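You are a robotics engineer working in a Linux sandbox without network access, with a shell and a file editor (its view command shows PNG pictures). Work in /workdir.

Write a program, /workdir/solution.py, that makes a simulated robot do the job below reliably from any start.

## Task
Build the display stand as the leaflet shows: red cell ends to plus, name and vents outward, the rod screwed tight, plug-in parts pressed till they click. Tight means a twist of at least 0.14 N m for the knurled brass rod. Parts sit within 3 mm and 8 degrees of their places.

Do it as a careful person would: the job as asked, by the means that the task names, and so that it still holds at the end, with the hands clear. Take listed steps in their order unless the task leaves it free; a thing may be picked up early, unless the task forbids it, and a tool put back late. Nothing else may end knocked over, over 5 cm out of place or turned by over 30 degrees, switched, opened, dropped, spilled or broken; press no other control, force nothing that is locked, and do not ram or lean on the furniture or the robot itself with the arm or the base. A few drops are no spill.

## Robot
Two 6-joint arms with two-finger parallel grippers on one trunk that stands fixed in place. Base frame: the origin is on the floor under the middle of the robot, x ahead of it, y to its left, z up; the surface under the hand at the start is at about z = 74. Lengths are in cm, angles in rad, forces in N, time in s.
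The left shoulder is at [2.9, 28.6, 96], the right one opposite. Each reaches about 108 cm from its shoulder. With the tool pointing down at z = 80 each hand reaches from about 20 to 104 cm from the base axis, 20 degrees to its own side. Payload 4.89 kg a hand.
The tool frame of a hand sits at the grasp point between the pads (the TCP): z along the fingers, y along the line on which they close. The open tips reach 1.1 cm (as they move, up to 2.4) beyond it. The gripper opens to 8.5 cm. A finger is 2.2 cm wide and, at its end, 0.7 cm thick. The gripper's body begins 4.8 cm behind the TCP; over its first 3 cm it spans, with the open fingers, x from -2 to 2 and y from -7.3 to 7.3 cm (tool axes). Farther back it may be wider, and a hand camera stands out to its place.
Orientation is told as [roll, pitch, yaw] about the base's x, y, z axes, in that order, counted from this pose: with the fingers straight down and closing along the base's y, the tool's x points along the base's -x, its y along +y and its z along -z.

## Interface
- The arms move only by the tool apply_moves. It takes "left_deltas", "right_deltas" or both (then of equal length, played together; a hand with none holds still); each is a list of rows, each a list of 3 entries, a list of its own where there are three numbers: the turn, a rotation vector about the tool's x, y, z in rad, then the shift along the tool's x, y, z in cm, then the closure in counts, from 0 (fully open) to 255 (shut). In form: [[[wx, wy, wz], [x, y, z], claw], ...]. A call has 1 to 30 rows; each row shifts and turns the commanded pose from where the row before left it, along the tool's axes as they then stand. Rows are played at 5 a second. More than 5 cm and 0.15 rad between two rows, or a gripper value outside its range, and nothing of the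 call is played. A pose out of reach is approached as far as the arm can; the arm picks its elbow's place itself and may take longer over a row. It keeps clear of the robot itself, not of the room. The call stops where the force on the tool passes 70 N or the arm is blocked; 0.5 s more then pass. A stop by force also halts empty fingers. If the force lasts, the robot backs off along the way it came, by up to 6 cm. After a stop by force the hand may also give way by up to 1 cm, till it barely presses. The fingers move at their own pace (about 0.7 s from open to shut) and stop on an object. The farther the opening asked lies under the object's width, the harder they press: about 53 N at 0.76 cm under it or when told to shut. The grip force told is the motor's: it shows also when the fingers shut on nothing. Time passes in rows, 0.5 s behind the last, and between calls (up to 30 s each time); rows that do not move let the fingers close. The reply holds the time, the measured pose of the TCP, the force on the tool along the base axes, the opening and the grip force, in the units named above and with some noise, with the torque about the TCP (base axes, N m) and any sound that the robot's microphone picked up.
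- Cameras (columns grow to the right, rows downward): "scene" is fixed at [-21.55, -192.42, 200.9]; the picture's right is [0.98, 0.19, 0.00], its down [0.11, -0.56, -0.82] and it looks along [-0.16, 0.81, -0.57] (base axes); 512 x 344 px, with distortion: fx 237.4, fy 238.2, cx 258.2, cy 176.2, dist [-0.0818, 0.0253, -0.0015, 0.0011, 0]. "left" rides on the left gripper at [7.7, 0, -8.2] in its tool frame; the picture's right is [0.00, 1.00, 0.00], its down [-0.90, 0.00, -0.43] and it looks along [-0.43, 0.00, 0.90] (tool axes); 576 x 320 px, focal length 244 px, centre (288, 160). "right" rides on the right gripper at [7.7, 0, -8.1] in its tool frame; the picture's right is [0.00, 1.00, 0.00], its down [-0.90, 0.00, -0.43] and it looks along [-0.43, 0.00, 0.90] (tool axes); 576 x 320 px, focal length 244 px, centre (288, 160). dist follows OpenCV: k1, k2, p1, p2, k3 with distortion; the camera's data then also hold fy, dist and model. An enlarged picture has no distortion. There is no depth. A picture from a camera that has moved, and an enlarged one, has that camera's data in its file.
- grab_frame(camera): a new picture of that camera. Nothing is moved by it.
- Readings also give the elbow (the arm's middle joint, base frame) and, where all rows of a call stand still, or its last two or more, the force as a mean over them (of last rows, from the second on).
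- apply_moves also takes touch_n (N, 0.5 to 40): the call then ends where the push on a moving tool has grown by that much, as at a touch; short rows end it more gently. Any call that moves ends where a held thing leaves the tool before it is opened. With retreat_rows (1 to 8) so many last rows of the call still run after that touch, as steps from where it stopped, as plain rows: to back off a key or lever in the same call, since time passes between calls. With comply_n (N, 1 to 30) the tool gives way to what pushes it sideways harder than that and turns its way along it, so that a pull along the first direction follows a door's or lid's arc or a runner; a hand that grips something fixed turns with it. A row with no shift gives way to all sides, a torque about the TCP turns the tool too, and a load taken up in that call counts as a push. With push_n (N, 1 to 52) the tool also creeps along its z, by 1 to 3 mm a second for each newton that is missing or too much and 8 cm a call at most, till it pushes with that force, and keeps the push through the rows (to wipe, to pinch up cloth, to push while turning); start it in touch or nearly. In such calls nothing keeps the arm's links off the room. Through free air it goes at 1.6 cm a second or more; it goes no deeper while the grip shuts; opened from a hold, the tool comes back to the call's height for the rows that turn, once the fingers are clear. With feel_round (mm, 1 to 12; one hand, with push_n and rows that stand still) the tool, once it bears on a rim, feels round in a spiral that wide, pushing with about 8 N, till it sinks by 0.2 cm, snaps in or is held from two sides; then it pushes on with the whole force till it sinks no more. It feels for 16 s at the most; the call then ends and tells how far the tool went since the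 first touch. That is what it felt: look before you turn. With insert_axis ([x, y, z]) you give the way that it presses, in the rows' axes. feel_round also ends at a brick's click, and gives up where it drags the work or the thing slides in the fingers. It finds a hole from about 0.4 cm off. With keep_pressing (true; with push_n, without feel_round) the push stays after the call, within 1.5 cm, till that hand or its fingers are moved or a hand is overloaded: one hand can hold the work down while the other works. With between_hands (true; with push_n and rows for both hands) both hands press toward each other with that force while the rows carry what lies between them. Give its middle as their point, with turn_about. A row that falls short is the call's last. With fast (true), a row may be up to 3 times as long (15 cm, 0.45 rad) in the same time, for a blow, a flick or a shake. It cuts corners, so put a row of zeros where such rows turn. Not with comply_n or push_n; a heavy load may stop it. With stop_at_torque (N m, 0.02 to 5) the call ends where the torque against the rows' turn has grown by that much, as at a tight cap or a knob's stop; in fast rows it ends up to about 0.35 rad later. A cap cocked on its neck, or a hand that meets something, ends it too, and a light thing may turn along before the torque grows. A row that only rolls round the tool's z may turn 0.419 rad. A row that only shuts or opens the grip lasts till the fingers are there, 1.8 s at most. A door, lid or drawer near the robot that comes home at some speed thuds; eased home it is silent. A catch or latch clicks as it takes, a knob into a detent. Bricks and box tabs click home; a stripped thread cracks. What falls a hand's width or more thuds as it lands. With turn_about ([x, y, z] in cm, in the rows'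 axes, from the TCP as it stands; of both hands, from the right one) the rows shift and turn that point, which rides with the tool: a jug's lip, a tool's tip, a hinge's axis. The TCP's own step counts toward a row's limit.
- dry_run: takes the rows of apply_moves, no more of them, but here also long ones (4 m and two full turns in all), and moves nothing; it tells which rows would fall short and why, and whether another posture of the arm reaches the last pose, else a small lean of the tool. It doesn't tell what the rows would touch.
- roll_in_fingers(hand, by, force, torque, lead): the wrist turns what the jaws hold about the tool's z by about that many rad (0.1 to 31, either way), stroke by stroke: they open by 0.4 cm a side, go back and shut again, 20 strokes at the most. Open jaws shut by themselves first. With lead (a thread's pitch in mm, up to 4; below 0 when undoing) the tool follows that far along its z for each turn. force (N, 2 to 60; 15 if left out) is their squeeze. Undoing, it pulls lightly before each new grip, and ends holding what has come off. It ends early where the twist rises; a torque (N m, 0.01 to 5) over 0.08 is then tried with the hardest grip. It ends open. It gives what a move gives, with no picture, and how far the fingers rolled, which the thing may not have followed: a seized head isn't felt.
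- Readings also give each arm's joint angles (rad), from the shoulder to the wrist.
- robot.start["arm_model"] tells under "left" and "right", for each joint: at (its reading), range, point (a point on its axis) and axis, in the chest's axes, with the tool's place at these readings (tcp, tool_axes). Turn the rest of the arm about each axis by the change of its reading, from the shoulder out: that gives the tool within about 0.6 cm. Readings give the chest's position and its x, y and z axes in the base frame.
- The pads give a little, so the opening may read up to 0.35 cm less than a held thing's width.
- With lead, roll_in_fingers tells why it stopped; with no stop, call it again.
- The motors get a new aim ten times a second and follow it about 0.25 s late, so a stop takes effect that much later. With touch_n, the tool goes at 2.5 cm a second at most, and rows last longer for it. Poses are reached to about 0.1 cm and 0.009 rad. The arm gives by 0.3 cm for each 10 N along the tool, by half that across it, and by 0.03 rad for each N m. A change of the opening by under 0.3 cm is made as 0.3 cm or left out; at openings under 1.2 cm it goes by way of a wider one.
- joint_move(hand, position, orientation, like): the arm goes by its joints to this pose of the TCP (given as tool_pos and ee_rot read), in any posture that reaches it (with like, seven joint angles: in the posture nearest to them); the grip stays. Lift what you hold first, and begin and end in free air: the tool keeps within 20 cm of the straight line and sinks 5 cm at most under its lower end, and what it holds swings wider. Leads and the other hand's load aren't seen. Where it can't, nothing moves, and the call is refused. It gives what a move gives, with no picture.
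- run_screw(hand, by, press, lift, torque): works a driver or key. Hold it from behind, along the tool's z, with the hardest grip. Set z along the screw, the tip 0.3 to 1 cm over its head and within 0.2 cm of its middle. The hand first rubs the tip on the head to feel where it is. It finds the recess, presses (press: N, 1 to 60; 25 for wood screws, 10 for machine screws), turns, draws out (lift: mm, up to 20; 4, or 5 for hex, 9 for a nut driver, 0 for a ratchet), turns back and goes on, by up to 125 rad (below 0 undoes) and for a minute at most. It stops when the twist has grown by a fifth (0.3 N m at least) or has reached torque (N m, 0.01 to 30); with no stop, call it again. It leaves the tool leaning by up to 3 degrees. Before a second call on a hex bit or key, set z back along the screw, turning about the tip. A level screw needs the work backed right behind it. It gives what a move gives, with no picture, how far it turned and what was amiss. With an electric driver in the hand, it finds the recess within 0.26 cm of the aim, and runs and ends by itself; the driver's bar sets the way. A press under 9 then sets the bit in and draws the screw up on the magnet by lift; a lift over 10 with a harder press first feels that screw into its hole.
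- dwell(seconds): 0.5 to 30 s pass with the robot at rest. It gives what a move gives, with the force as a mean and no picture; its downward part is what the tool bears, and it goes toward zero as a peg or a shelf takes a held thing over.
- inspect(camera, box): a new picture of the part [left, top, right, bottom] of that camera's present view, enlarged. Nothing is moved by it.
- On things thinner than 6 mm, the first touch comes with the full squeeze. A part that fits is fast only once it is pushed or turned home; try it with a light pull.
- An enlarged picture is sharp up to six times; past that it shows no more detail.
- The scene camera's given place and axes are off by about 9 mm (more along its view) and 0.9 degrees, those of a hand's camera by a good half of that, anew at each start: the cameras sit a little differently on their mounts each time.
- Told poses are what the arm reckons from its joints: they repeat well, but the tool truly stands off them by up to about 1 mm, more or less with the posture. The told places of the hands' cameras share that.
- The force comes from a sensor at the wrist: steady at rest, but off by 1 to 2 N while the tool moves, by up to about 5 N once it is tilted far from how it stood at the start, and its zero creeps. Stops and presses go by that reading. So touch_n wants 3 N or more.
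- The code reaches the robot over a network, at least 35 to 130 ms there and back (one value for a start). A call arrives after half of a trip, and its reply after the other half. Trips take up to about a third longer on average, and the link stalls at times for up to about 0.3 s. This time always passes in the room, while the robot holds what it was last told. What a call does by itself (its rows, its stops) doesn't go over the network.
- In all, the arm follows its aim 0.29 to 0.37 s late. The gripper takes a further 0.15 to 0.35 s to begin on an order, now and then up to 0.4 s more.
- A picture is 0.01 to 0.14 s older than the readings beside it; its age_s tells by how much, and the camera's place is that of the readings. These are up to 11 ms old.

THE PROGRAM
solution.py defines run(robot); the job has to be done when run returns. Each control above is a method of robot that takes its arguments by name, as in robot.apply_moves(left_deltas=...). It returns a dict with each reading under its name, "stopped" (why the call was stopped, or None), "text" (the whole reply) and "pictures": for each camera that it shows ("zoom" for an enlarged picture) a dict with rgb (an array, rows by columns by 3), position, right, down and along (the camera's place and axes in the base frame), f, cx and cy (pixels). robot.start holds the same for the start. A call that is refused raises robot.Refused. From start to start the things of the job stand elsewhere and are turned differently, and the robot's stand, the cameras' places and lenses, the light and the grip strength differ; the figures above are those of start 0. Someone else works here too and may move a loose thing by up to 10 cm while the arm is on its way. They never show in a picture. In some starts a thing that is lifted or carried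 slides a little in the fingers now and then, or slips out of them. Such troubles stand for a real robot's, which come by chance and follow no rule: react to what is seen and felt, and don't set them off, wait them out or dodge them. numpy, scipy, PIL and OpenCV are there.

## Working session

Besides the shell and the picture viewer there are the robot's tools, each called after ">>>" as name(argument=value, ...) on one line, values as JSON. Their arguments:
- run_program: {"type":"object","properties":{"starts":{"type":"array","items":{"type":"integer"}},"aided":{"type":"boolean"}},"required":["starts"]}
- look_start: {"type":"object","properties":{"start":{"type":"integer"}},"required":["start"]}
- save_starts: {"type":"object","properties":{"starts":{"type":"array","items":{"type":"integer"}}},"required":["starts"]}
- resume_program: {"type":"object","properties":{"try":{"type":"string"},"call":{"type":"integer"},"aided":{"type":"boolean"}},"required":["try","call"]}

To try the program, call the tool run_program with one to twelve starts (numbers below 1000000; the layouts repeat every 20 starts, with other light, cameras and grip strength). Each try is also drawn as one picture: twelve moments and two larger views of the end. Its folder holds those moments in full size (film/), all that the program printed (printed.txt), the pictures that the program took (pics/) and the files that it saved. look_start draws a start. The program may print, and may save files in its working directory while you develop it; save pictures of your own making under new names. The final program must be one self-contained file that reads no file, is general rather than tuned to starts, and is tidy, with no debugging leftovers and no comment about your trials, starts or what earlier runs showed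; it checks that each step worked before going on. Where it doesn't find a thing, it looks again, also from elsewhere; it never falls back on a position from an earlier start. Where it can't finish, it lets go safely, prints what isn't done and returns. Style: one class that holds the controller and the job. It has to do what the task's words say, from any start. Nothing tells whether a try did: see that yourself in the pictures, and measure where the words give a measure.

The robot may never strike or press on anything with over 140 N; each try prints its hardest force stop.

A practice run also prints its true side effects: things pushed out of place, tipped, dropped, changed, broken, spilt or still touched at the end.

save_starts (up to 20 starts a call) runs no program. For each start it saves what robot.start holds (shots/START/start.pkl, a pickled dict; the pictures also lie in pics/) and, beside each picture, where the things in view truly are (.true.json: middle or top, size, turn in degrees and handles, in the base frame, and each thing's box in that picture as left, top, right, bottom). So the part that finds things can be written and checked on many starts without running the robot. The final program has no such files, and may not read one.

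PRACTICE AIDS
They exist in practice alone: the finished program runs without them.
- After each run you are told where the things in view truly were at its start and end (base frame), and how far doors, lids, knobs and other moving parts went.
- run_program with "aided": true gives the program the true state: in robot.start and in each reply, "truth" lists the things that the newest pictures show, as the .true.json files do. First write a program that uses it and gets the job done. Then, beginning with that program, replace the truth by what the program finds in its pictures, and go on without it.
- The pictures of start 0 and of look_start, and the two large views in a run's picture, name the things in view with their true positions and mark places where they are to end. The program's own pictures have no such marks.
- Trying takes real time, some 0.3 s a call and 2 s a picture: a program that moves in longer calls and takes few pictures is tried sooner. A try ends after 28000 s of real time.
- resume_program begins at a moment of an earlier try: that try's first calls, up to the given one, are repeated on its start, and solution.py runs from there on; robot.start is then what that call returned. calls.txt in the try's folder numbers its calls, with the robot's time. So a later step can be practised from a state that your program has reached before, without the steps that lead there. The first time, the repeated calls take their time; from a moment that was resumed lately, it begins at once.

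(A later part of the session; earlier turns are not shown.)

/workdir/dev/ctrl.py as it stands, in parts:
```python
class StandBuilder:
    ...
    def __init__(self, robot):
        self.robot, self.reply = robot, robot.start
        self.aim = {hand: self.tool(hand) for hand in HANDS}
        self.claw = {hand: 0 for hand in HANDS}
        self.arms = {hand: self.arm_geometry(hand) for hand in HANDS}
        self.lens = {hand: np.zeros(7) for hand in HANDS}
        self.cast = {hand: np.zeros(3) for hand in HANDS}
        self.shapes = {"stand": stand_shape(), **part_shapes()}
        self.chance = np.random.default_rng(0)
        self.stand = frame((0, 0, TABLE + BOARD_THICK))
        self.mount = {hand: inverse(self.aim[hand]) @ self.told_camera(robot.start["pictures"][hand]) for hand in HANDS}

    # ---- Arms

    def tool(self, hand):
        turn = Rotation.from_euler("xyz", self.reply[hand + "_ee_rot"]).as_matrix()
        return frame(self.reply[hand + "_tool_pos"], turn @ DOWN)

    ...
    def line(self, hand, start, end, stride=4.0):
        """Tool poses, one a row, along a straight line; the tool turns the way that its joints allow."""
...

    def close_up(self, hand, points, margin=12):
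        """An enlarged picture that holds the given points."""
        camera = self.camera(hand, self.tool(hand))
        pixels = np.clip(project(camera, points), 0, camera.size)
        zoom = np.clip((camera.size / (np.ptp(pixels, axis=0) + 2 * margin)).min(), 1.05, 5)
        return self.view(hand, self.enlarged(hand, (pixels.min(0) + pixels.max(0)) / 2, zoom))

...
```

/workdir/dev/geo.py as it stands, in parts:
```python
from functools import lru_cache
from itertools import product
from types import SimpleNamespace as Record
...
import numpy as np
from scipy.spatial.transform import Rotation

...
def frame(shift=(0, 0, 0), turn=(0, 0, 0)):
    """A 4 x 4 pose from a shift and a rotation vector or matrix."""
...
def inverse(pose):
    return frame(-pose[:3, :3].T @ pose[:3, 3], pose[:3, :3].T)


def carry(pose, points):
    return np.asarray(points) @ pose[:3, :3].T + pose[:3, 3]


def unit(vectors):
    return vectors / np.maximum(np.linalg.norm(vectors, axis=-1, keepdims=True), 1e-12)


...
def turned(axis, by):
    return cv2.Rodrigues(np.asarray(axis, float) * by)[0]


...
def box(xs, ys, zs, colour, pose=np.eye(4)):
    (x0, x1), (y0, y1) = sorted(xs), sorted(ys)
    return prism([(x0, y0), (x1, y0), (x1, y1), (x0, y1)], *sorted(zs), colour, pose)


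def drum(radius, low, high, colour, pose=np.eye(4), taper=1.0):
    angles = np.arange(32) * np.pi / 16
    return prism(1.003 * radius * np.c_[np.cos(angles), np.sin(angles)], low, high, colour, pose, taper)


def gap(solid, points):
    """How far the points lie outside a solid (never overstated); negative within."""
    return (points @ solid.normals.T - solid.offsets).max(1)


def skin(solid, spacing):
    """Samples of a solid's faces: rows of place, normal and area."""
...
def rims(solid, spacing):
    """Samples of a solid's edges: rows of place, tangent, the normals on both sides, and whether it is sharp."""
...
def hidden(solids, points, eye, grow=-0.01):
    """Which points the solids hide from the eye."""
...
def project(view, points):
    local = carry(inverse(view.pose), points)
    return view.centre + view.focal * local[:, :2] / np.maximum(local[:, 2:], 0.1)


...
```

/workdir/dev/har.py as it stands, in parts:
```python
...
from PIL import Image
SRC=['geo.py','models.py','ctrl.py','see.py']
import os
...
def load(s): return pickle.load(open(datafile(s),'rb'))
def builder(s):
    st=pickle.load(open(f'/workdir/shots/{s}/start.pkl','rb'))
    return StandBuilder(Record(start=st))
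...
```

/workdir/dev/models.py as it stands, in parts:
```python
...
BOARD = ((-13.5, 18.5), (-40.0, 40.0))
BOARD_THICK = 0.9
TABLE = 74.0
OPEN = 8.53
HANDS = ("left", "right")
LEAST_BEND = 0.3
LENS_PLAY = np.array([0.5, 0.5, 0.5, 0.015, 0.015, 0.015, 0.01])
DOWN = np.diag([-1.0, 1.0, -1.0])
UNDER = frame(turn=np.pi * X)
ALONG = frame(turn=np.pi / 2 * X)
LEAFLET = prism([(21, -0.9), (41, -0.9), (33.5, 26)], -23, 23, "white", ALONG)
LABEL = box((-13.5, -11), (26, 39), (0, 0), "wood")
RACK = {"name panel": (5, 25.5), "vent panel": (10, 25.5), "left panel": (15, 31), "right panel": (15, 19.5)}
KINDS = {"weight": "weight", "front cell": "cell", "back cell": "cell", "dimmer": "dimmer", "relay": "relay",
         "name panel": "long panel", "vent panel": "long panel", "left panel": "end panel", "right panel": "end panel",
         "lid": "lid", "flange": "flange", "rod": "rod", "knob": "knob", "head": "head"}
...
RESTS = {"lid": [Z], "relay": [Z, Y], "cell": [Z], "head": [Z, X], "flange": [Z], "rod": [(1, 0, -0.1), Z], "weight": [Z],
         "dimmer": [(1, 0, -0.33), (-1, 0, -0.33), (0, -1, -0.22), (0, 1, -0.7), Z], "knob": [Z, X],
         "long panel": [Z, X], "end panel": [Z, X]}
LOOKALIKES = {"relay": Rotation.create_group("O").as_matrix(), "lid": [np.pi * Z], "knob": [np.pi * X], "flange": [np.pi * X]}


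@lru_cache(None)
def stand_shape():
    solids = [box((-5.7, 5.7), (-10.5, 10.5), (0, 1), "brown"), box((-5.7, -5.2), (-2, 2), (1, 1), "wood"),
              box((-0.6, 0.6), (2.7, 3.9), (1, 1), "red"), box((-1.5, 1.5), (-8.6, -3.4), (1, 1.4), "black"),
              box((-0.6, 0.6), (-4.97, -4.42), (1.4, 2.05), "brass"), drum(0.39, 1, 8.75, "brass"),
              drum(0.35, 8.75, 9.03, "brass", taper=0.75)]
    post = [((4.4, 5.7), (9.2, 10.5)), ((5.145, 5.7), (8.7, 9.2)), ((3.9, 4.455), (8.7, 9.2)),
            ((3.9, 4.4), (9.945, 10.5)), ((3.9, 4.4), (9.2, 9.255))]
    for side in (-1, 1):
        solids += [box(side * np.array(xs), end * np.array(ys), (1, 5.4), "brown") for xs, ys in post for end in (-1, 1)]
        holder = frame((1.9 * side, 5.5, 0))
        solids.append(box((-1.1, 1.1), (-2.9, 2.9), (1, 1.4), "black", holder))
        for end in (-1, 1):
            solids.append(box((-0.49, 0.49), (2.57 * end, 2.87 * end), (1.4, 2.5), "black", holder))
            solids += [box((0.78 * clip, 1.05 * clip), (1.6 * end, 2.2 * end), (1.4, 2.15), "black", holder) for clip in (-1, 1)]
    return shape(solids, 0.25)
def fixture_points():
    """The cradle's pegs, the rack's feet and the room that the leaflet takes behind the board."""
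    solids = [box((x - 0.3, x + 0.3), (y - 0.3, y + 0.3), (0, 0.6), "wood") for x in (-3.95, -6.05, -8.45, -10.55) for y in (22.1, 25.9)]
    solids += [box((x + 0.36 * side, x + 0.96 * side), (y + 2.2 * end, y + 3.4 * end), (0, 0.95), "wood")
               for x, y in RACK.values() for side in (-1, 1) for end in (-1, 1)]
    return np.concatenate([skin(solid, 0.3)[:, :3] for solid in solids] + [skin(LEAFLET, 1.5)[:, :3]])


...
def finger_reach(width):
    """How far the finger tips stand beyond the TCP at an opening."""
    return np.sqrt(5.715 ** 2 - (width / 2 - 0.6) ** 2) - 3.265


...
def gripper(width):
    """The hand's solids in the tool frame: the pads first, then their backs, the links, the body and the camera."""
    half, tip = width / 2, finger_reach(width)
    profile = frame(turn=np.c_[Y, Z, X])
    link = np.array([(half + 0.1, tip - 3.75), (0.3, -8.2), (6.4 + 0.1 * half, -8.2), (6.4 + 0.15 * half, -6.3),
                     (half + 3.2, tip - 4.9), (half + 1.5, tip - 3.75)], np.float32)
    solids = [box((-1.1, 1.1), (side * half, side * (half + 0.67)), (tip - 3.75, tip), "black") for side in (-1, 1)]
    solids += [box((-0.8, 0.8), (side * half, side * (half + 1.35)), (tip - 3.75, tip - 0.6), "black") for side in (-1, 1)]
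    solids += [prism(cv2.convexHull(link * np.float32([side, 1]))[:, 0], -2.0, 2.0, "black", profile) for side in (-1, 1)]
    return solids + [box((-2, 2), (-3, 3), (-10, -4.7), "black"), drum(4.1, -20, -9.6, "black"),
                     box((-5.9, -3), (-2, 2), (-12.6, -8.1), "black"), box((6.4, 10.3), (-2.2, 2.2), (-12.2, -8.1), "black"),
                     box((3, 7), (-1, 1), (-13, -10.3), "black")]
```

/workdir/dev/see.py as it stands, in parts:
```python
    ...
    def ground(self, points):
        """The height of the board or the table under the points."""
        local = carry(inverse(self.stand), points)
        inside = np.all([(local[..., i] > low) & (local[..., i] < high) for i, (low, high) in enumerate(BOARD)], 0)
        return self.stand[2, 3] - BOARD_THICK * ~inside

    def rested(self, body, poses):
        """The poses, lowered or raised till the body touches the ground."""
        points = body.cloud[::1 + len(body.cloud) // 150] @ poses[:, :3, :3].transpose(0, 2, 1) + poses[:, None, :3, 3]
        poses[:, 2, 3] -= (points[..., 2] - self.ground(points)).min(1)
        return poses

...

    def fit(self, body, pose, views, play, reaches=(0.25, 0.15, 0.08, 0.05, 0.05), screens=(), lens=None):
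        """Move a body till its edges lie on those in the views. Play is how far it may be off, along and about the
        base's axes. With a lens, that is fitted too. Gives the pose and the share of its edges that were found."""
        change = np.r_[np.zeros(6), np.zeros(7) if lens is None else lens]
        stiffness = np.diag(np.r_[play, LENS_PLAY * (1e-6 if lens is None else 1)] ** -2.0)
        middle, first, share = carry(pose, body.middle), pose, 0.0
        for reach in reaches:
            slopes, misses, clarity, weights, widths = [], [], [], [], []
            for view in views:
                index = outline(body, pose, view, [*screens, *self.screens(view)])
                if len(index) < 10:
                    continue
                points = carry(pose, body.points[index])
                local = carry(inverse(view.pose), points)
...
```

```bash
cd /workdir/dev; python3 - <<'E'
s=open('models.py').read()
s=s.replace('''LOOKALIKES = ''','''SPINS = [frame(turn=step * np.pi / 12 * Z) for step in range(24)]
SYMMETRIES = {"weight": SPINS + [frame((0, 0, 1.61), np.pi * X) @ spin for spin in SPINS], "dimmer": SPINS[:1],
              "cell": [frame(turn=step * np.pi / 24 * Y) for step in range(48)], "relay": SPINS[::12], "long panel": SPINS[:1],
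              "end panel": SPINS[::12], "lid": SPINS[:1], "flange": SPINS, "rod": SPINS, "knob": SPINS, "head": SPINS}
# Ways to hold a part: the line on which the fingers close, the width there, a point between the pads, how far the
# tips may reach past it (the best first), and the most that the hand may lean if it is to seat the part so.
HOLDS = {
    "weight": [(X, 3.98, (0, 0, 0.8), (0.3, 0.1, -0.1), 0.7)],
    "cell": [(X, 1.42, (0, 0, 0), (0.5, 0.35, 0.2), 0.3)],
    "dimmer": [(X, 1.92, (0, 1.3, 1.3), (0.6, 0.3), 0.3),
               *[(axis, 0.88, (0, 1.3, z), (0.2, 0.0), -1) for axis in (X, Y) for z in (3.1, 3.4)]],
    "relay": [(X, 1.5, (0, 0, 0.8), (0.45, 0.2, 0.0), 0.45), (Y, 1.9, (0, 0, 0.8), (0.45, 0.2, 0.0, -0.15, -0.3), 0.45)],
    "long panel": [(X, 0.6, (0, 0, 3.4), (1.0, 0.6), 0.45)],
    "end panel": [(X, 0.6, (0, 0, 3.5), (0.6, 0.3), 0.45)],
    "lid": [(axis, 4.74, (0, 0, 1.2), (0.45, 0.25, 0.05, -0.1), 0.45) for axis in (X, Y)],
    "flange": [(X, 3.4, (0, 0, 0.5), (0.33, 0.15, 0.0), 0.3)],
    "rod": [(X, 1.02, (0, 0, 5.5), (2.0, 1.0), 0.01), *[(X, 1.02, (0, 0, z), (0.2, 0.0), -1) for z in (3.5, 4.5)]],
    "knob": [(X, 2.3, (0, 0, 0.8), (0.5, 0.3, 0.1, -0.15), 0.3)],
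    "head": [(X, 2.4, (0, 0, 0.85), (0.55, 0.3, 0.1, -0.15), 0.45)],
}
# Where each part belongs: what carries it, its pose there, and how far above that it first meets something.
SEATS = {
    "weight": ("stand", frame((0, 0, 1)), 8.05),
    "front cell": ("stand", frame((-1.9, 5.5, 2.1)), 1.1),
    "back cell": ("stand", frame((1.9, 5.5, 2.1)), 1.1),
    "dimmer": ("stand", frame((0, -6, 1.4)), 0.7),
    "relay": ("dimmer", frame((0, -1.5, 0.4)), 0.55),
    "name panel": ("stand", frame((-4.8, 0, 1)), 4.4),
    "vent panel": ("stand", frame((4.8, 0, 1)), 4.4),
    "left panel": ("stand", frame((0, 9.6, 1), np.pi / 2 * Z), 4.4),
    "right panel": ("stand", frame((0, -9.6, 1), np.pi / 2 * Z), 4.4),
    "lid": ("stand", frame((0, 0, 5.4)), 3.65),
    "flange": ("stand", frame((0, 0, 7.2)), 1.85),
    "rod": ("stand", frame((0, 0, 8.3)), 0.75),
    "knob": ("stand", frame((0, -4.7, 6.0)), 0.8),
    "head": ("stand", frame((0, 0, 17.3)), 0.75),
}
LOOKALIKES = ''')
s=s.replace('''    return np.concatenate([skin(solid, 0.3)[:, :3] for solid in solids] + [skin(LEAFLET, 1.5)[:, :3]])''','''    rim = rims(box(*BOARD, (0, 0), "board"), 0.4)
    return np.concatenate([skin(solid, 0.3)[:, :3] for solid in solids] + [skin(LEAFLET, 1.5)[:, :3], rim[:, :3]])''')
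s=s.replace('''"""The cradle's pegs, the rack's feet and the room that the leaflet takes behind the board."""''','''"""The cradle's pegs, the rack's feet, the board's rim and the room that the leaflet takes behind it."""''')
s+='''

@lru_cache(None)
def grasps(kind):
    """Every pose of the tool in a part's frame from which it can be held, the plainest first."""
    found = []
    for axis, width, point, bites, most in HOLDS[kind]:
        for (rank, bite), lean, side in product(enumerate(bites), np.radians(np.arange(-70, 71, 5)), (1, -1)):
            along = turned(axis, lean) @ -Z
            if side > 0 or len(SYMMETRIES[kind]) == 1:
                place = point + (bite - finger_reach(width)) * along
                found.append(Record(pose=frame(place, np.c_[np.cross(side * axis, along), side * axis, along]), width=width,
                                    seats=abs(lean) <= most, cost=0.12 * rank + 0.5 * abs(lean)))
    return sorted(found, key=lambda grasp: grasp.cost)
'''
s=s.replace("drum(4.1, -20, -9.6, \"black\")","drum(4.2, -22, -9.6, \"black\", sides=10)")
open('models.py','w').write(s)
s=open('geo.py').read()
s=s.replace('''def drum(radius, low, high, colour, pose=np.eye(4), taper=1.0):
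    angles = np.arange(32) * np.pi / 16''','''def drum(radius, low, high, colour, pose=np.eye(4), taper=1.0, sides=32):
    angles = np.arange(sides) * 2 * np.pi / sides''')
s=s.replace('''def unit(''','''def raised(pose, by):
    return frame(by * Z) @ pose


def backed(tool, by):
    return tool @ frame(-by * Z)


def unit(''')
open('geo.py','w').write(s)
s=open('ctrl.py').read()
s=s.replace('''        self.stand = frame((0, 0, TABLE + BOARD_THICK))
''','''        self.stand = frame((0, 0, TABLE + BOARD_THICK))
        self.stands = {}
        self.hand = None
        self.held = None
        self.fixtures = np.r_[fixture_points(), self.shapes["stand"].cloud]
        self.cloth = np.zeros((0, 3))
        self.parts = {name: Record(name=name, kind=kind, body=self.shapes[kind], pose=None, seated=False) for name, kind in KINDS.items()}
''')
s=s.replace('''    def close_up(self, hand, points, margin=12):''','''    def close_up(self, hand, points, margin=8):''')
open('ctrl.py','w').write(s)
s=open('see.py').read()
s=s.replace("screens=(), lens=None):","screens=(), lens=None, axes=np.eye(3)):")
s=s.replace("along and about the\n        base's axes.","along and about the\n        axes.")
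s=s.replace('''        stiffness = np.diag(np.r_[play, LENS_PLAY * (1e-6 if lens is None else 1)] ** -2.0)
''','''        basis = block_diag(axes, axes, np.eye(7))
        stiffness = basis * np.r_[play, LENS_PLAY * (1e-6 if lens is None else 1)] ** -2.0 @ basis.T
''')
open('see.py','w').write(s)
s=open('geo.py').read()
s=s.replace("from scipy.spatial.transform","from scipy.linalg import block_diag\nfrom scipy.spatial import cKDTree\nfrom scipy.spatial.transform")
open('geo.py','w').write(s)
E
cat > plan.py <<'E'

    # ---- Planning

    def obstacles(self, but=None):
        """Points on all that stands about, but for one part."""
        known = [part for part in self.parts.values() if part.pose is not None and part is not but]
        return np.concatenate([carry(self.stand, self.fixtures), self.cloth] + [carry(part.pose, part.body.cloud) for part in known])

    def room(self, tool, width, cloud, load=None):
        """The least gap that a hand and its load leave to the ground and the obstacles, beyond a small margin."""
        solids = gripper(round(width, 1))
        margins = np.where(np.arange(len(solids)) < 4, 0.08, 0.45)
        corners = carry(tool, np.concatenate([solid.corners for solid in solids]))
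        least = (corners[:, 2] - self.ground(corners) - np.repeat(margins, [len(solid.corners) for solid in solids])).min()
        if least < 0:
            return least
        local = carry(inverse(tool), cloud)
        near = local[(np.abs(local - [2.2, 0, -10]) < [9.7, 9.2, 14]).all(1)]
        for solid, margin in zip(solids, margins):
            least = min(least, gap(solid, near).min(initial=9) - margin)
        if load:
            local = carry(inverse(load.grip), local)
            near = local[np.linalg.norm(local - load.part.body.middle, axis=1) < load.part.body.radius + 2]
            corners = carry(tool @ load.grip, load.part.body.corners)
            least = min(least, (corners[:, 2] - self.ground(corners)).min(), *[gap(solid, near).min(initial=9) for solid in load.part.body.solids])
        return min(least, 1.5)

    def reaches(self, hand, tool, cloud):
        """Whether an arm can take a pose with its forearm and wrist well clear of everything."""
        posture = self.posture(hand, tool)
        if not posture:
            return False
        links = np.concatenate([np.linspace(a, b, 4) for a, b in zip(posture.corners, posture.corners[1:])])
        tall = cloud[cloud[:, 2] > links[:, 2].min() - 9]
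        return links[:, 2].min() > self.stand[2, 3] + 10 and (np.linalg.norm(tall[:, None] - links, axis=2) > 8.5).all()

    def route(self, hand, goal):
        """Tool poses that lead clear of everything to a goal: straight if possible, else over the top."""
        start, cloud, width = self.aim[hand], self.obstacles(), max(self.width(hand), OPEN * (1 - self.claw[hand] / 255))
        need = min(1.2, *[self.room(tool, width, cloud, self.held) - 0.1 for tool in (start, goal)])
        low = min(start[2, 3], goal[2, 3])
        for inward, rise in product((0, 8, 18), (0, 4, 8, 12, 17, 23, 30)):
            stops = [start]
            for tool in (start, goal) if rise else ():
                above = raised(tool, max(0, low + rise - tool[2, 3]))
                stops.append(frame(-inward * unit(tool[:3, 3] * [1, 1, 0]) * (not self.posture(hand, above))) @ above)
            stops.append(goal)
            poses = [pose for a, b in zip(stops, stops[1:]) if not np.allclose(a, b) for pose in self.line(hand, a, b)]
            if all(self.reaches(hand, pose, cloud) and self.room(pose, width, cloud, self.held) > need for pose in poses[:-1]):
                return poses + [goal]
        return None

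    def vantage(self, hand, points, eye, attitudes=ATTITUDES):
        """A tool pose that puts the camera at the eye with the points in view, or None."""
        cloud, best, most = self.obstacles(), None, 0.6
        for yaw, pitch in attitudes:
            turn = turned(Z, yaw) @ turned(Y, pitch) @ DOWN
            tool = frame(eye - turn @ self.mount[hand][:3, 3], turn)
            camera = self.camera(hand, tool)
            seen = (np.abs(project(camera, points) - camera.centre) < camera.centre * 0.97).all(1)
            seen &= ~hidden(gripper(OPEN)[:6], carry(inverse(tool), points), self.mount[hand][:3, 3], 0.4)
            if seen.mean() > most and self.reaches(hand, tool, cloud) and self.room(tool, OPEN, cloud) > 1.2:
                best, most = tool, seen.mean() + 0.1
        return best

    def access(self, hand, part, pose, grasp, cloud, rise, enough=np.inf):
        """The best way to have a part in a grasp at a pose: with room to come and go, empty and loaded, or None."""
        tools = pose @ np.array(SYMMETRIES[part.kind]) @ grasp.pose
        costs = 1.5 * (1 + tools[:, 2, 2]) + 0.06 * (1 + tools[:, 0, 0]) + 3 * tools[:, 2, 1] ** 2
        best, whole = None, np.r_[cloud, carry(pose, part.body.cloud)]
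        for tool, cost in [(tools[i], costs[i]) for i in np.argsort(costs)]:
            if cost >= enough or tool[2, 2] > -0.3 or abs(tool[2, 1]) > 0.5:
                continue
            checks = [(tool, grasp.width + 0.8, cloud), (tool, grasp.width, cloud)]
            checks += [(backed(tool, by), grasp.width + 0.8, whole) for by in (0, 1.5, 3, APPROACH)]
            checks += [(raised(tool, by), grasp.width, cloud) for by in np.linspace(1.5, rise, 3)]
            rooms = list(takewhile(lambda room: room > 0, (self.room(*check) for check in checks)))
            if len(rooms) < len(checks):
                continue
            cost += 0.3 * np.exp(-min(rooms[:2] + rooms[-3:]) / 0.3)
            if cost < enough and all(self.reaches(hand, each, cloud) for each in (tool, backed(tool, APPROACH), raised(tool, rise))):
                best, enough = Record(tool=tool, cost=cost), cost
        return best

    def transfer(self, hand, part, source, target, seating, known=None):
        """The best grasp with which a hand can move a part from one pose to another, or None."""
        cloud, best, known = self.obstacles(part), None, {} if known is None else known
        cloud = [cloud[np.linalg.norm(cloud[:, :2] - pose[:2, 3], axis=1) < 45] for pose in (source, target)]
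        for number, grasp in enumerate(grasps(part.kind)):
            enough = best.cost - grasp.cost if best else np.inf
            if enough <= 0 or (seating and not grasp.seats):
                continue
            if number not in known:
                known[number] = self.access(hand, part, source, grasp, cloud[0], LIFT)
            take = known[number]
            rise = SEATS[part.name][2] + 2.5 if seating else LIFT
            give = take and self.access(hand, part, target, grasp, cloud[1], rise, enough - take.cost)
            if give:
                best = Record(hand=hand, grasp=grasp, take=take.tool, give=give.tool, seating=seating, rise=rise,
                              cost=grasp.cost + take.cost + give.cost)
        return best

    def free_spots(self, part):
        """Level places with room around them, the handiest first."""
        grid = carry(self.stand, [(x, y, 0) for x in np.arange(-30, 16, 2) for y in np.arange(-40, 41, 2)])
        ring = (part.body.radius + 0.5) * np.array([X, -X, Y, -Y]) * (0.5 if part.kind == "rod" else 1)
        heights = np.array([self.ground(grid + offset) for offset in ring])
        grid[:, 2] = heights[0]
        cloud = self.obstacles(part)
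        space = cKDTree(cloud[cloud[:, 2] > self.stand[2, 3] + 0.1, :2]).query(grid[:, :2])[0] - part.body.radius
        cost = 0.08 * np.linalg.norm(grid - carry(self.stand, -12 * X), axis=1) + 0.05 * np.linalg.norm(grid - part.pose[:3, 3], axis=1)
        order = np.argsort(cost - np.minimum(space, 8))
        spots = []
        for spot in grid[order][((np.ptp(heights, axis=0) == 0) & (space > 1) & (grid[:, 0] > NEAREST))[order]]:
            if all(np.linalg.norm(spot - other) > 9 for other in spots):
                spots.append(spot)
        return spots[:4]

    def next_step(self, hand, part, source, depth):
        """A transfer that seats a part, or sets it down so that it can be seated after at most so many more."""
        if depth == 0:
            return self.transfer(hand, part, source, self.seat(part), True)
        up = source[2, :3]
        rests = [Z] + [rest for rest in unit(np.array(RESTS[part.kind], float)) if depth > 1 and rest @ up > 0.9]
        if part.kind == "rod" and depth > 1:
            rests.append(unit(unit(up * [1, 1, 0]) - 0.1 * Z))
        known = {}
        for spot, rest in product(self.free_spots(part), rests[depth > 1:]):
            steps = []
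            for spin in SPINS[::2 if len(SYMMETRIES[part.kind]) < 24 or rest[2] < 0.9 or part.kind == "cell" else 24]:
                turn = spin[:3, :3] @ Rotation.align_vectors(Z, rest)[0].as_matrix()
                target = self.rested(part.body, frame(spot - turn @ part.body.middle, turn)[None])[0]
                steps.append((self.transfer(hand, part, source, target, False, known), target))
            for step, target in sorted([pair for pair in steps if pair[0]], key=lambda pair: pair[0].cost):
                if any(self.next_step(each, part, target, depth - 1) for each in sorted(HANDS, key=lambda each: each != hand)):
                    return step
        return None

    def plan(self, part):
        """The first transfer on the shortest way to a part's seat, or None."""
        side = carry(inverse(self.stand), part.pose[:3, 3])[1]
        for depth, hand in product(range(3), HANDS[::1 if side > 0 else -1]):
            step = self.next_step(hand, part, part.pose, depth)
            if step:
                return step
        return None

    def seat(self, part):
        host, pose, _ = SEATS[part.name]
        return (self.stand if host == "stand" else self.parts[host].pose) @ pose
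E
python3 - <<'E'
s=open('/workdir/dev/models.py').read()
s=s.replace('LEAST_BEND = 0.3\n','''LEAST_BEND = 0.3
NEAREST = 40.0
APPROACH = 4.5
LIFT = 4.0
# Headings and pitches of a hand from which to take pictures, the plainest first.
ATTITUDES = sorted(product((0, -0.8, 0.8, -1.6, 1.6, -2.4, 2.4), (0, -0.3, 0.35, -0.6, 0.7)), key=lambda pair: abs(pair[0]) + abs(pair[1]))
''')
open('/workdir/dev/models.py','w').write(s)
s=open('/workdir/dev/geo.py').read()
s=s.replace("import product","import product, takewhile")
open('/workdir/dev/geo.py','w').write(s)
E
cat > t14.py <<'E'
from har import *
cal=pickle.load(open('cal.pkl','rb')); out,_=pickle.load(open('poses.pkl','rb')); cloth=pickle.load(open('cloth.pkl','rb'))
def scene(s):
    b=builder(s); b.stand=cal[s]['left'][1]; b.cloth=cloth[s]
    for n,xy in RACK.items(): b.parts[n].pose=b.stand@frame([*xy,0])
    for key,(k,p) in out.items():
        if key[0]==s: [x for x in b.parts.values() if x.kind==k and x.pose is None][0].pose=p
    return b
if __name__=='__main__':
  for s in map(int,sys.argv[1:]):
    b=scene(s); log=[]
    for part in b.parts.values():
        t=time.time(); txt=''
        for k in range(4):
            st=b.plan(part)
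            if not st: txt+=' NONE'; break
            tl=lambda T:round(np.degrees(np.arccos(-T[2,2]))); yw=lambda T:round(np.degrees(np.arctan2(-T[0,1],T[1,1])))
            txt+=f" {st.hand[0]}{tl(st.take)}>{tl(st.give)}"+(f"c{st.cost:.1f}" if st.cost>1 and st.seating else '')
            part.pose=st.give@inverse(st.take)@part.pose
            if st.seating: break
        part.pose=b.seat(part)
        if txt not in (' l0>0',' r0>0'): log.append(f"{part.name}:{txt}"+(f" {time.time()-t:.0f}s" if time.time()-t>4 else ''))
    print(s,' | '.join(log),flush=True)
E
export OMP_NUM_THREADS=1 OPENBLAS_NUM_THREADS=1; (timeout 550 python3 t14.py 0 1 2 3 4 5 6 7 8 9 > a.out 2>&1 &  timeout 550 python3 t14.py 10 11 12 13 14 15 16 17 18 19 > b.out 2>&1; wait); cat a.out b.out
```

```text
0 weight: r25>25c1.1 8s | front cell: l2>0 | back cell: l2>0 | dimmer: l48>70 l0>0 | relay: l10>10 | name panel: l20>20 | vent panel: l20>20 | rod: NONE 268s | knob: r1>0 | head: r1>0
/workdir/dev/t14.py:17: RuntimeWarning: invalid value encountered in arccos
  tl=lambda T:round(np.degrees(np.arccos(-T[2,2]))); yw=lambda T:round(np.degrees(np.arctan2(-T[0,1],T[1,1])))
Traceback (most recent call last):
  File "/workdir/dev/t14.py", line 18, in <module>
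    txt+=f" {st.hand[0]}{tl(st.take)}>{tl(st.give)}"+(f"c{st.cost:.1f}" if st.cost>1 and st.seating else '')
                         ~~^^^^^^^^^
  File "/workdir/dev/t14.py", line 17, in <lambda>
    tl=lambda T:round(np.degrees(np.arccos(-T[2,2]))); yw=lambda T:round(np.degrees(np.arctan2(-T[0,1],T[1,1])))
                ~~~~~^^^^^^^^^^^^^^^^^^^^^^^^^^^^^^^^
ValueError: cannot convert float NaN to integer
/workdir/dev/t14.py:17: RuntimeWarning: invalid value encountered in arccos
  tl=lambda T:round(np.degrees(np.arccos(-T[2,2]))); yw=lambda T:round(np.degrees(np.arctan2(-T[0,1],T[1,1])))
Traceback (most recent call last):
  File "/workdir/dev/t14.py", line 18, in <module>
    txt+=f" {st.hand[0]}{tl(st.take)}>{tl(st.give)}"+(f"c{st.cost:.1f}" if st.cost>1 and st.seating else '')
                         ~~^^^^^^^^^
  File "/workdir/dev/t14.py", line 17, in <lambda>
    tl=lambda T:round(np.degrees(np.arccos(-T[2,2]))); yw=lambda T:round(np.degrees(np.arctan2(-T[0,1],T[1,1])))
                ~~~~~^^^^^^^^^^^^^^^^^^^^^^^^^^^^^^^^
ValueError: cannot convert float NaN to integer
```

```bash
cd /workdir/dev && wc -l *.py && cat geo.py
```

```text
   989 _all.py
    50 collect.py
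   184 ctrl.py
   290 geo.py
   104 har.py
   166 models.py
    97 off.py
   150 plan.py
   199 see.py
     3 sh.py
    29 t1.py
    17 t10.py
    45 t11.py
    24 t12.py
    31 t13.py
    23 t14.py
    30 t2.py
    29 t3.py
    34 t4.py
    12 t5.py
    15 t6.py
    20 t7.py
    10 t8.py
    22 t9.py
     8 vw.py
  2581 total
from functools import lru_cache
from itertools import product, takewhile
from types import SimpleNamespace as Record

import cv2
import numpy as np
from scipy.linalg import block_diag
from scipy.spatial import cKDTree
from scipy.spatial.transform import Rotation

X, Y, Z = np.eye(3)
COMPASS = np.array([(np.sqrt(1 - z * z) * np.cos(2.39996 * i), np.sqrt(1 - z * z) * np.sin(2.39996 * i), z)
                    for i, z in enumerate(np.linspace(-0.997, 0.997, 300))])

# How the materials look in a picture that is balanced on the board: some typical RGB values of each.
SWATCHES = {
    "board": [(62, 77, 104), (44, 55, 76)],
    "table": [(168, 140, 102), (135, 110, 80)],
    "wood": [(255, 222, 160), (250, 235, 178), (151, 127, 89)],
    "brown": [(94, 69, 50), (62, 47, 35), (80, 66, 55)],
    "black": [(51, 49, 45), (18, 19, 22)],
    "brass": [(151, 112, 46), (197, 155, 75), (215, 190, 110), (250, 245, 195), (93, 62, 20)],
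    "grey": [(155, 152, 143), (78, 75, 70)],
    "steel": [(158, 150, 133), (118, 107, 90), (247, 244, 236)],
    "white": [(244, 233, 204), (164, 160, 150)],
    "green": [(38, 95, 64), (73, 117, 89), (45, 89, 52), (22, 70, 44)],
    "red": [(195, 55, 45), (186, 36, 23), (197, 77, 68)],
    "orange": [(241, 129, 58), (255, 125, 40), (130, 65, 35)],
    "cloth": [(59, 88, 124), (62, 89, 107), (40, 61, 79)],
}
COLOURS = list(SWATCHES)


def frame(shift=(0, 0, 0), turn=(0, 0, 0)):
    """A 4 x 4 pose from a shift and a rotation vector or matrix."""
    pose = np.eye(4)
    turn = np.asarray(turn, float)
    pose[:3, :3] = turn if turn.ndim == 2 else cv2.Rodrigues(turn)[0]
    pose[:3, 3] = shift
    return pose


def inverse(pose):
    return frame(-pose[:3, :3].T @ pose[:3, 3], pose[:3, :3].T)


def carry(pose, points):
    return np.asarray(points) @ pose[:3, :3].T + pose[:3, 3]


def raised(pose, by):
    return frame(by * Z) @ pose


def backed(tool, by):
    return tool @ frame(-by * Z)


def unit(vectors):
    return vectors / np.maximum(np.linalg.norm(vectors, axis=-1, keepdims=True), 1e-12)


def rotvec(matrix):
    return Rotation.from_matrix(matrix[:3, :3]).as_rotvec()


def angle(axis, start, end):
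    """The turn about an axis that takes one direction towards another."""
    return np.arctan2(axis @ np.cross(start, end), start @ end - (start @ axis) * (end @ axis))


def turned(axis, by):
    return cv2.Rodrigues(np.asarray(axis, float) * by)[0]


def prism(outline, low, high, colour, pose=np.eye(4), taper=1.0):
    """A convex solid: an anticlockwise outline drawn from z = low to high, its top scaled by taper."""
    outline = np.asarray(outline, float)
    count, middle = len(outline), outline.mean(0)
    foot = np.c_[outline, np.full(count, low)]
    top = np.c_[middle + (outline - middle) * taper, np.full(count, high + 1e-4)]
    sides = unit(np.cross(np.roll(foot, -1, 0) - foot, top - foot))
    normals = np.r_[sides, [-Z, Z]] @ pose[:3, :3].T
    corners = carry(pose, np.r_[foot, top])
    offsets = (normals * corners[np.r_[:count, 0, count]]).sum(1)
    edges = [(count + i, count + (i + 1) % count, i, count + 1) for i in range(count)]
    if high > low:
        edges += [(i, (i + 1) % count, i, count) for i in range(count)]
        edges += [(i, count + i, i, (i - 1) % count) for i in range(count)]
    return Record(corners=corners, normals=normals, offsets=offsets, edges=edges, colour=colour, flat=high == low)


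def box(xs, ys, zs, colour, pose=np.eye(4)):
    (x0, x1), (y0, y1) = sorted(xs), sorted(ys)
    return prism([(x0, y0), (x1, y0), (x1, y1), (x0, y1)], *sorted(zs), colour, pose)


def drum(radius, low, high, colour, pose=np.eye(4), taper=1.0, sides=32):
    angles = np.arange(sides) * 2 * np.pi / sides
    return prism(1.003 * radius * np.c_[np.cos(angles), np.sin(angles)], low, high, colour, pose, taper)


def gap(solid, points):
    """How far the points lie outside a solid (never overstated); negative within."""
    return (points @ solid.normals.T - solid.offsets).max(1)


def skin(solid, spacing):
    """Samples of a solid's faces: rows of place, normal and area."""
    count = len(solid.corners) // 2
    foot, top = solid.corners[:count], solid.corners[count:]
    rows = []
    for i in range(0 if solid.flat else count):
        j = (i + 1) % count
        sizes = np.linalg.norm([foot[j] - foot[i], top[i] - foot[i]], axis=1)
        u, v = [grid.reshape(-1, 1) for grid in np.meshgrid(*[spread(size, spacing) for size in sizes])]
        points = (1 - v) * (foot[i] + u * (foot[j] - foot[i])) + v * (top[i] + u * (top[j] - top[i]))
        rows.append(np.c_[points, np.tile(np.r_[solid.normals[i], sizes.prod() / len(points)], (len(points), 1))])
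    for cap, normal in [(top, solid.normals[-1]), (foot, solid.normals[-2])][:1 if solid.flat else 2]:
        axes = unit(np.array([cap[1] - cap[0], np.cross(normal, cap[1] - cap[0])]))
        flat = (cap - cap[0]) @ axes.T
        low, sizes = flat.min(0), np.ptp(flat, axis=0)
        grid = np.stack(np.meshgrid(*[spread(size, min(spacing, size / 3)) for size in sizes]), -1).reshape(-1, 2)
        points = cap[0] + (low + grid * sizes) @ axes
        points = points[gap(solid, points) < 1e-3]
        rows.append(np.c_[points, np.tile(np.r_[normal, sizes.prod() / len(grid)], (len(points), 1))])
    return np.concatenate(rows)


def rims(solid, spacing):
    """Samples of a solid's edges: rows of place, tangent, the normals on both sides, and whether it is sharp."""
    rows = []
    for a, b, *faces in solid.edges:
        a, b = solid.corners[a], solid.corners[b]
        one, other = solid.normals[[-1, -1] if solid.flat else faces]
        points = a + spread(np.linalg.norm(b - a), spacing)[:, None] * (b - a)
        rows.append(np.c_[points, np.tile(np.r_[unit(b - a), one, other, solid.flat or one @ other < 0.9], (len(points), 1))])
    return np.concatenate(rows)


def spread(length, spacing):
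    count = max(1, round(length / spacing))
    return (np.arange(count) + 0.5) / count


def shape(solids, spacing):
    """A body made of solids, with samples of the faces and edges that lie open."""
    faces, edges, colours = [], [], []
    for solid in solids:
        face, edge = skin(solid, 2 * spacing), rims(solid, spacing)
        for other in solids:
            if other is not solid:
                face = face if solid.flat else face[gap(other, face[:, :3]) > 0.004]
                if other.colour == solid.colour and not other.flat:
                    edge = edge[gap(other, edge[:, :3]) > 0.004]
        faces.append(face)
        edges.append(edge)
        colours += [COLOURS.index(solid.colour)] * len(face)
    faces, edges = np.concatenate(faces), np.concatenate(edges)
    corners = np.concatenate([solid.corners for solid in solids])
    middle = (corners.min(0) + corners.max(0)) / 2
    odds = np.minimum(1, faces[:, 6] / faces[:, 6].sum() * 500)
    some = np.flatnonzero(np.diff(np.floor(np.cumsum(np.r_[0, odds]))))
    places, outward = faces[some, :3], faces[some, 3:6]
    shown = [np.maximum(0, outward @ way) * ~hidden(solids, places, middle + 40 * way) for way in COMPASS]
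    return Record(solids=solids, corners=corners, middle=middle, radius=np.linalg.norm(corners - middle, axis=1).max(),
                  skin=places, outward=outward, shown=shown * (faces[:, 6] / odds)[some], colours=np.array(colours)[some],
                  points=edges[:, :3], tangents=edges[:, 3:6], normals=(edges[:, 6:9], edges[:, 9:12]),
                  sharp=edges[:, 12] > 0, cloud=thinned(np.r_[corners, edges[:, :3], faces[:, :3]], 0.3))


def thinned(points, spacing):
    """The first point in each cell of a grid."""
    return points[np.unique(np.floor(points / spacing), axis=0, return_index=True)[1]]


def hidden(solids, points, eye, grow=-0.01):
    """Which points the solids hide from the eye."""
    result = np.zeros(len(points), bool)
    rays = eye - points
    for solid in solids:
        if solid.flat:
            continue
        middle = solid.corners.mean(0)
        reach = np.linalg.norm(solid.corners - middle, axis=1).max() + 2 * abs(grow)
        near = np.flatnonzero(np.linalg.norm(np.cross(unit(rays), middle - points), axis=1) < reach)
        room = solid.offsets + grow - points[near] @ solid.normals.T
        rate = rays[near] @ solid.normals.T
        rate[np.abs(rate) < 1e-9] = 1e-9
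        enter = np.where(rate < 0, room / rate, 0).max(1, initial=0)
        leave = np.where(rate > 0, room / rate, 1).min(1, initial=1)
        result[near[enter < leave]] = True
    return result


def project(view, points):
    local = carry(inverse(view.pose), points)
    return view.centre + view.focal * local[:, :2] / np.maximum(local[:, 2:], 0.1)


def outline(body, pose, view, screens=()):
    """The samples of a body's edges that the view shows: their places and tangents in the body's frame."""
    eye = carry(inverse(pose), view.pose[:3, 3])
    rays = unit(eye - body.points)
    one, other = [(rays * normals).sum(1) > 0 for normals in body.normals]
    pixels = project(view, carry(pose, body.points))
    height, width = view.image.shape[:2]
    keep = np.where(body.sharp, one | other, one ^ other)
    keep &= (pixels > 4).all(1) & (pixels < [width - 5, height - 5]).all(1)
    keep &= np.abs((rays * body.tangents).sum(1)) < 0.97
    index = np.flatnonzero(keep)
    index = index[~hidden(body.solids, body.points[index], eye)]
    for solids, place in screens:
        local = inverse(place)
        index = index[~hidden(solids, carry(local @ pose, body.points[index]), carry(local, view.pose[:3, 3]), 0.06)]
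    return index


def seek_edges(view, points, tangents, reach):
    """For each edge sample: the nearest clear edge in the picture along its normal, the normal and a weight."""
    pixels = project(view, points)
    along = unit(project(view, points + 0.01 * tangents) - pixels)
    normals = along[:, ::-1] * [1, -1]
    steps = np.arange(-reach - 2, reach + 3)
    strip = 0
    for side in (-2, 0, 2):
        grid = ((pixels + side * along - 0.5)[:, None] + steps[:, None] * normals[:, None]).astype(np.float32)
        strip = strip + cv2.remap(view.image, grid[..., 0], grid[..., 1], cv2.INTER_LINEAR, borderMode=cv2.BORDER_REPLICATE)
    slope = np.linalg.norm(strip[:, 2:] - strip[:, :-2], axis=2) / 6
    left, middle, right = slope[:, :-2], slope[:, 1:-1], slope[:, 2:]
    merit = ((middle >= left) & (middle > right)) * np.sqrt(middle) * np.exp(-0.7 * (steps[2:-2] / reach) ** 2)
    row, best = np.arange(len(points)), merit.argmax(1)
    left, middle, right = left[row, best], middle[row, best], right[row, best]
    shift = best - reach + np.clip(0.5 * (left - right) / np.minimum(left - 2 * middle + right, -1e-6), -0.5, 0.5)
    weights = (merit[row, best] > 0) * np.clip((middle - view.grain) / (4 * view.grain), 0, 1)
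    return pixels + shift[:, None] * normals, normals, weights
def tone(rgb):
    """Brightness, redness and blueness of colours, on a scale where exposure and colour cast are offsets."""
    return np.log(np.asarray(rgb, np.float32) + 6) @ np.float32([[1 / 3, 1, 0], [1 / 3, -1, -1], [1 / 3, 0, 1]])


def colour_odds():
    """For each material and each cell of tone space: from -1, surely not that material, to 1, surely not the ground."""
    cells = np.moveaxis(np.indices(TONE_CELLS), 0, -1).reshape(-1, 3) * TONE_STEP + TONE_LOW
    density = []
    for name, swatches in SWATCHES.items():
        tones = tone(swatches)
        widths = np.array([0.2, 0.025, 0.03]) + np.abs(tones * [0, 0.08, 0.08]) + np.clip(4 - tones[:, :1], 0, 2) * 0.04
        density.append(np.mean([np.exp(-0.5 * (((cells - middle) / width) ** 2).sum(1)) / width.prod()
                                for middle, width in zip(tones, widths)], 0) + 0.05)
    density = np.array(density)
    ground = 0.4 * density[:2].sum(0) + 0.02 * density[2:].sum(0)
    return np.float32((density - ground) / (density + ground))


TONE_LOW, TONE_STEP, TONE_CELLS = np.array([2.0, -1.4, -1.6]), np.array([0.1, 0.03, 0.03]), (42, 115, 85)


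def silhouette(view, solids, pose):
    """The pixels that solids cover."""
    mask = np.zeros(view.image.shape[:2], np.uint8)
    for solid in solids:
        local = carry(inverse(view.pose) @ pose, solid.corners)
        if local[:, 2].min() > 0.2:
            pixels = view.centre + view.focal * local[:, :2] / local[:, 2:]
            cv2.fillConvexPoly(mask, cv2.convexHull(np.int32(pixels)), 1)
    return mask


def brightness(view, points):
    pixels = np.clip(project(view, points).astype(int), 0, np.subtract(view.image.shape[1::-1], 1))
    return np.median(tone(view.image[pixels[:, 1], pixels[:, 0]])[:, 0])


def evidence(body, poses, view):
    """For each pose: how much of the body's projected area has its colours in the view, and how much is in view."""
    local = np.float32(inverse(view.pose) @ poses)
    eyes = -np.einsum("nij,ni->nj", local[:, :3, :3], local[:, :3, 3]) - body.middle
    shown = body.shown[(eyes @ COMPASS.T).argmax(1)]
    points = np.float32(body.skin) @ local[:, :3, :3].transpose(0, 2, 1) + local[:, None, :3, 3]
    pixels = points[..., :2] * (view.focal / np.maximum(points[..., 2:], 0.1)) + view.centre
    column, row = [np.clip(pixels[..., i] + 1, 0, view.tones.shape[1 - i] - 1).astype(int) for i in (0, 1)]
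    cells = view.tones[row, column]
    shown = shown * (cells >= 0) * np.clip(0.3 + 1.5 * poses[:, 2, :3] @ body.outward.T, 0.3, 1)
    return (shown * ODDS[body.colours, cells]).sum(1), shown.sum(1)


ODDS = colour_odds()
```

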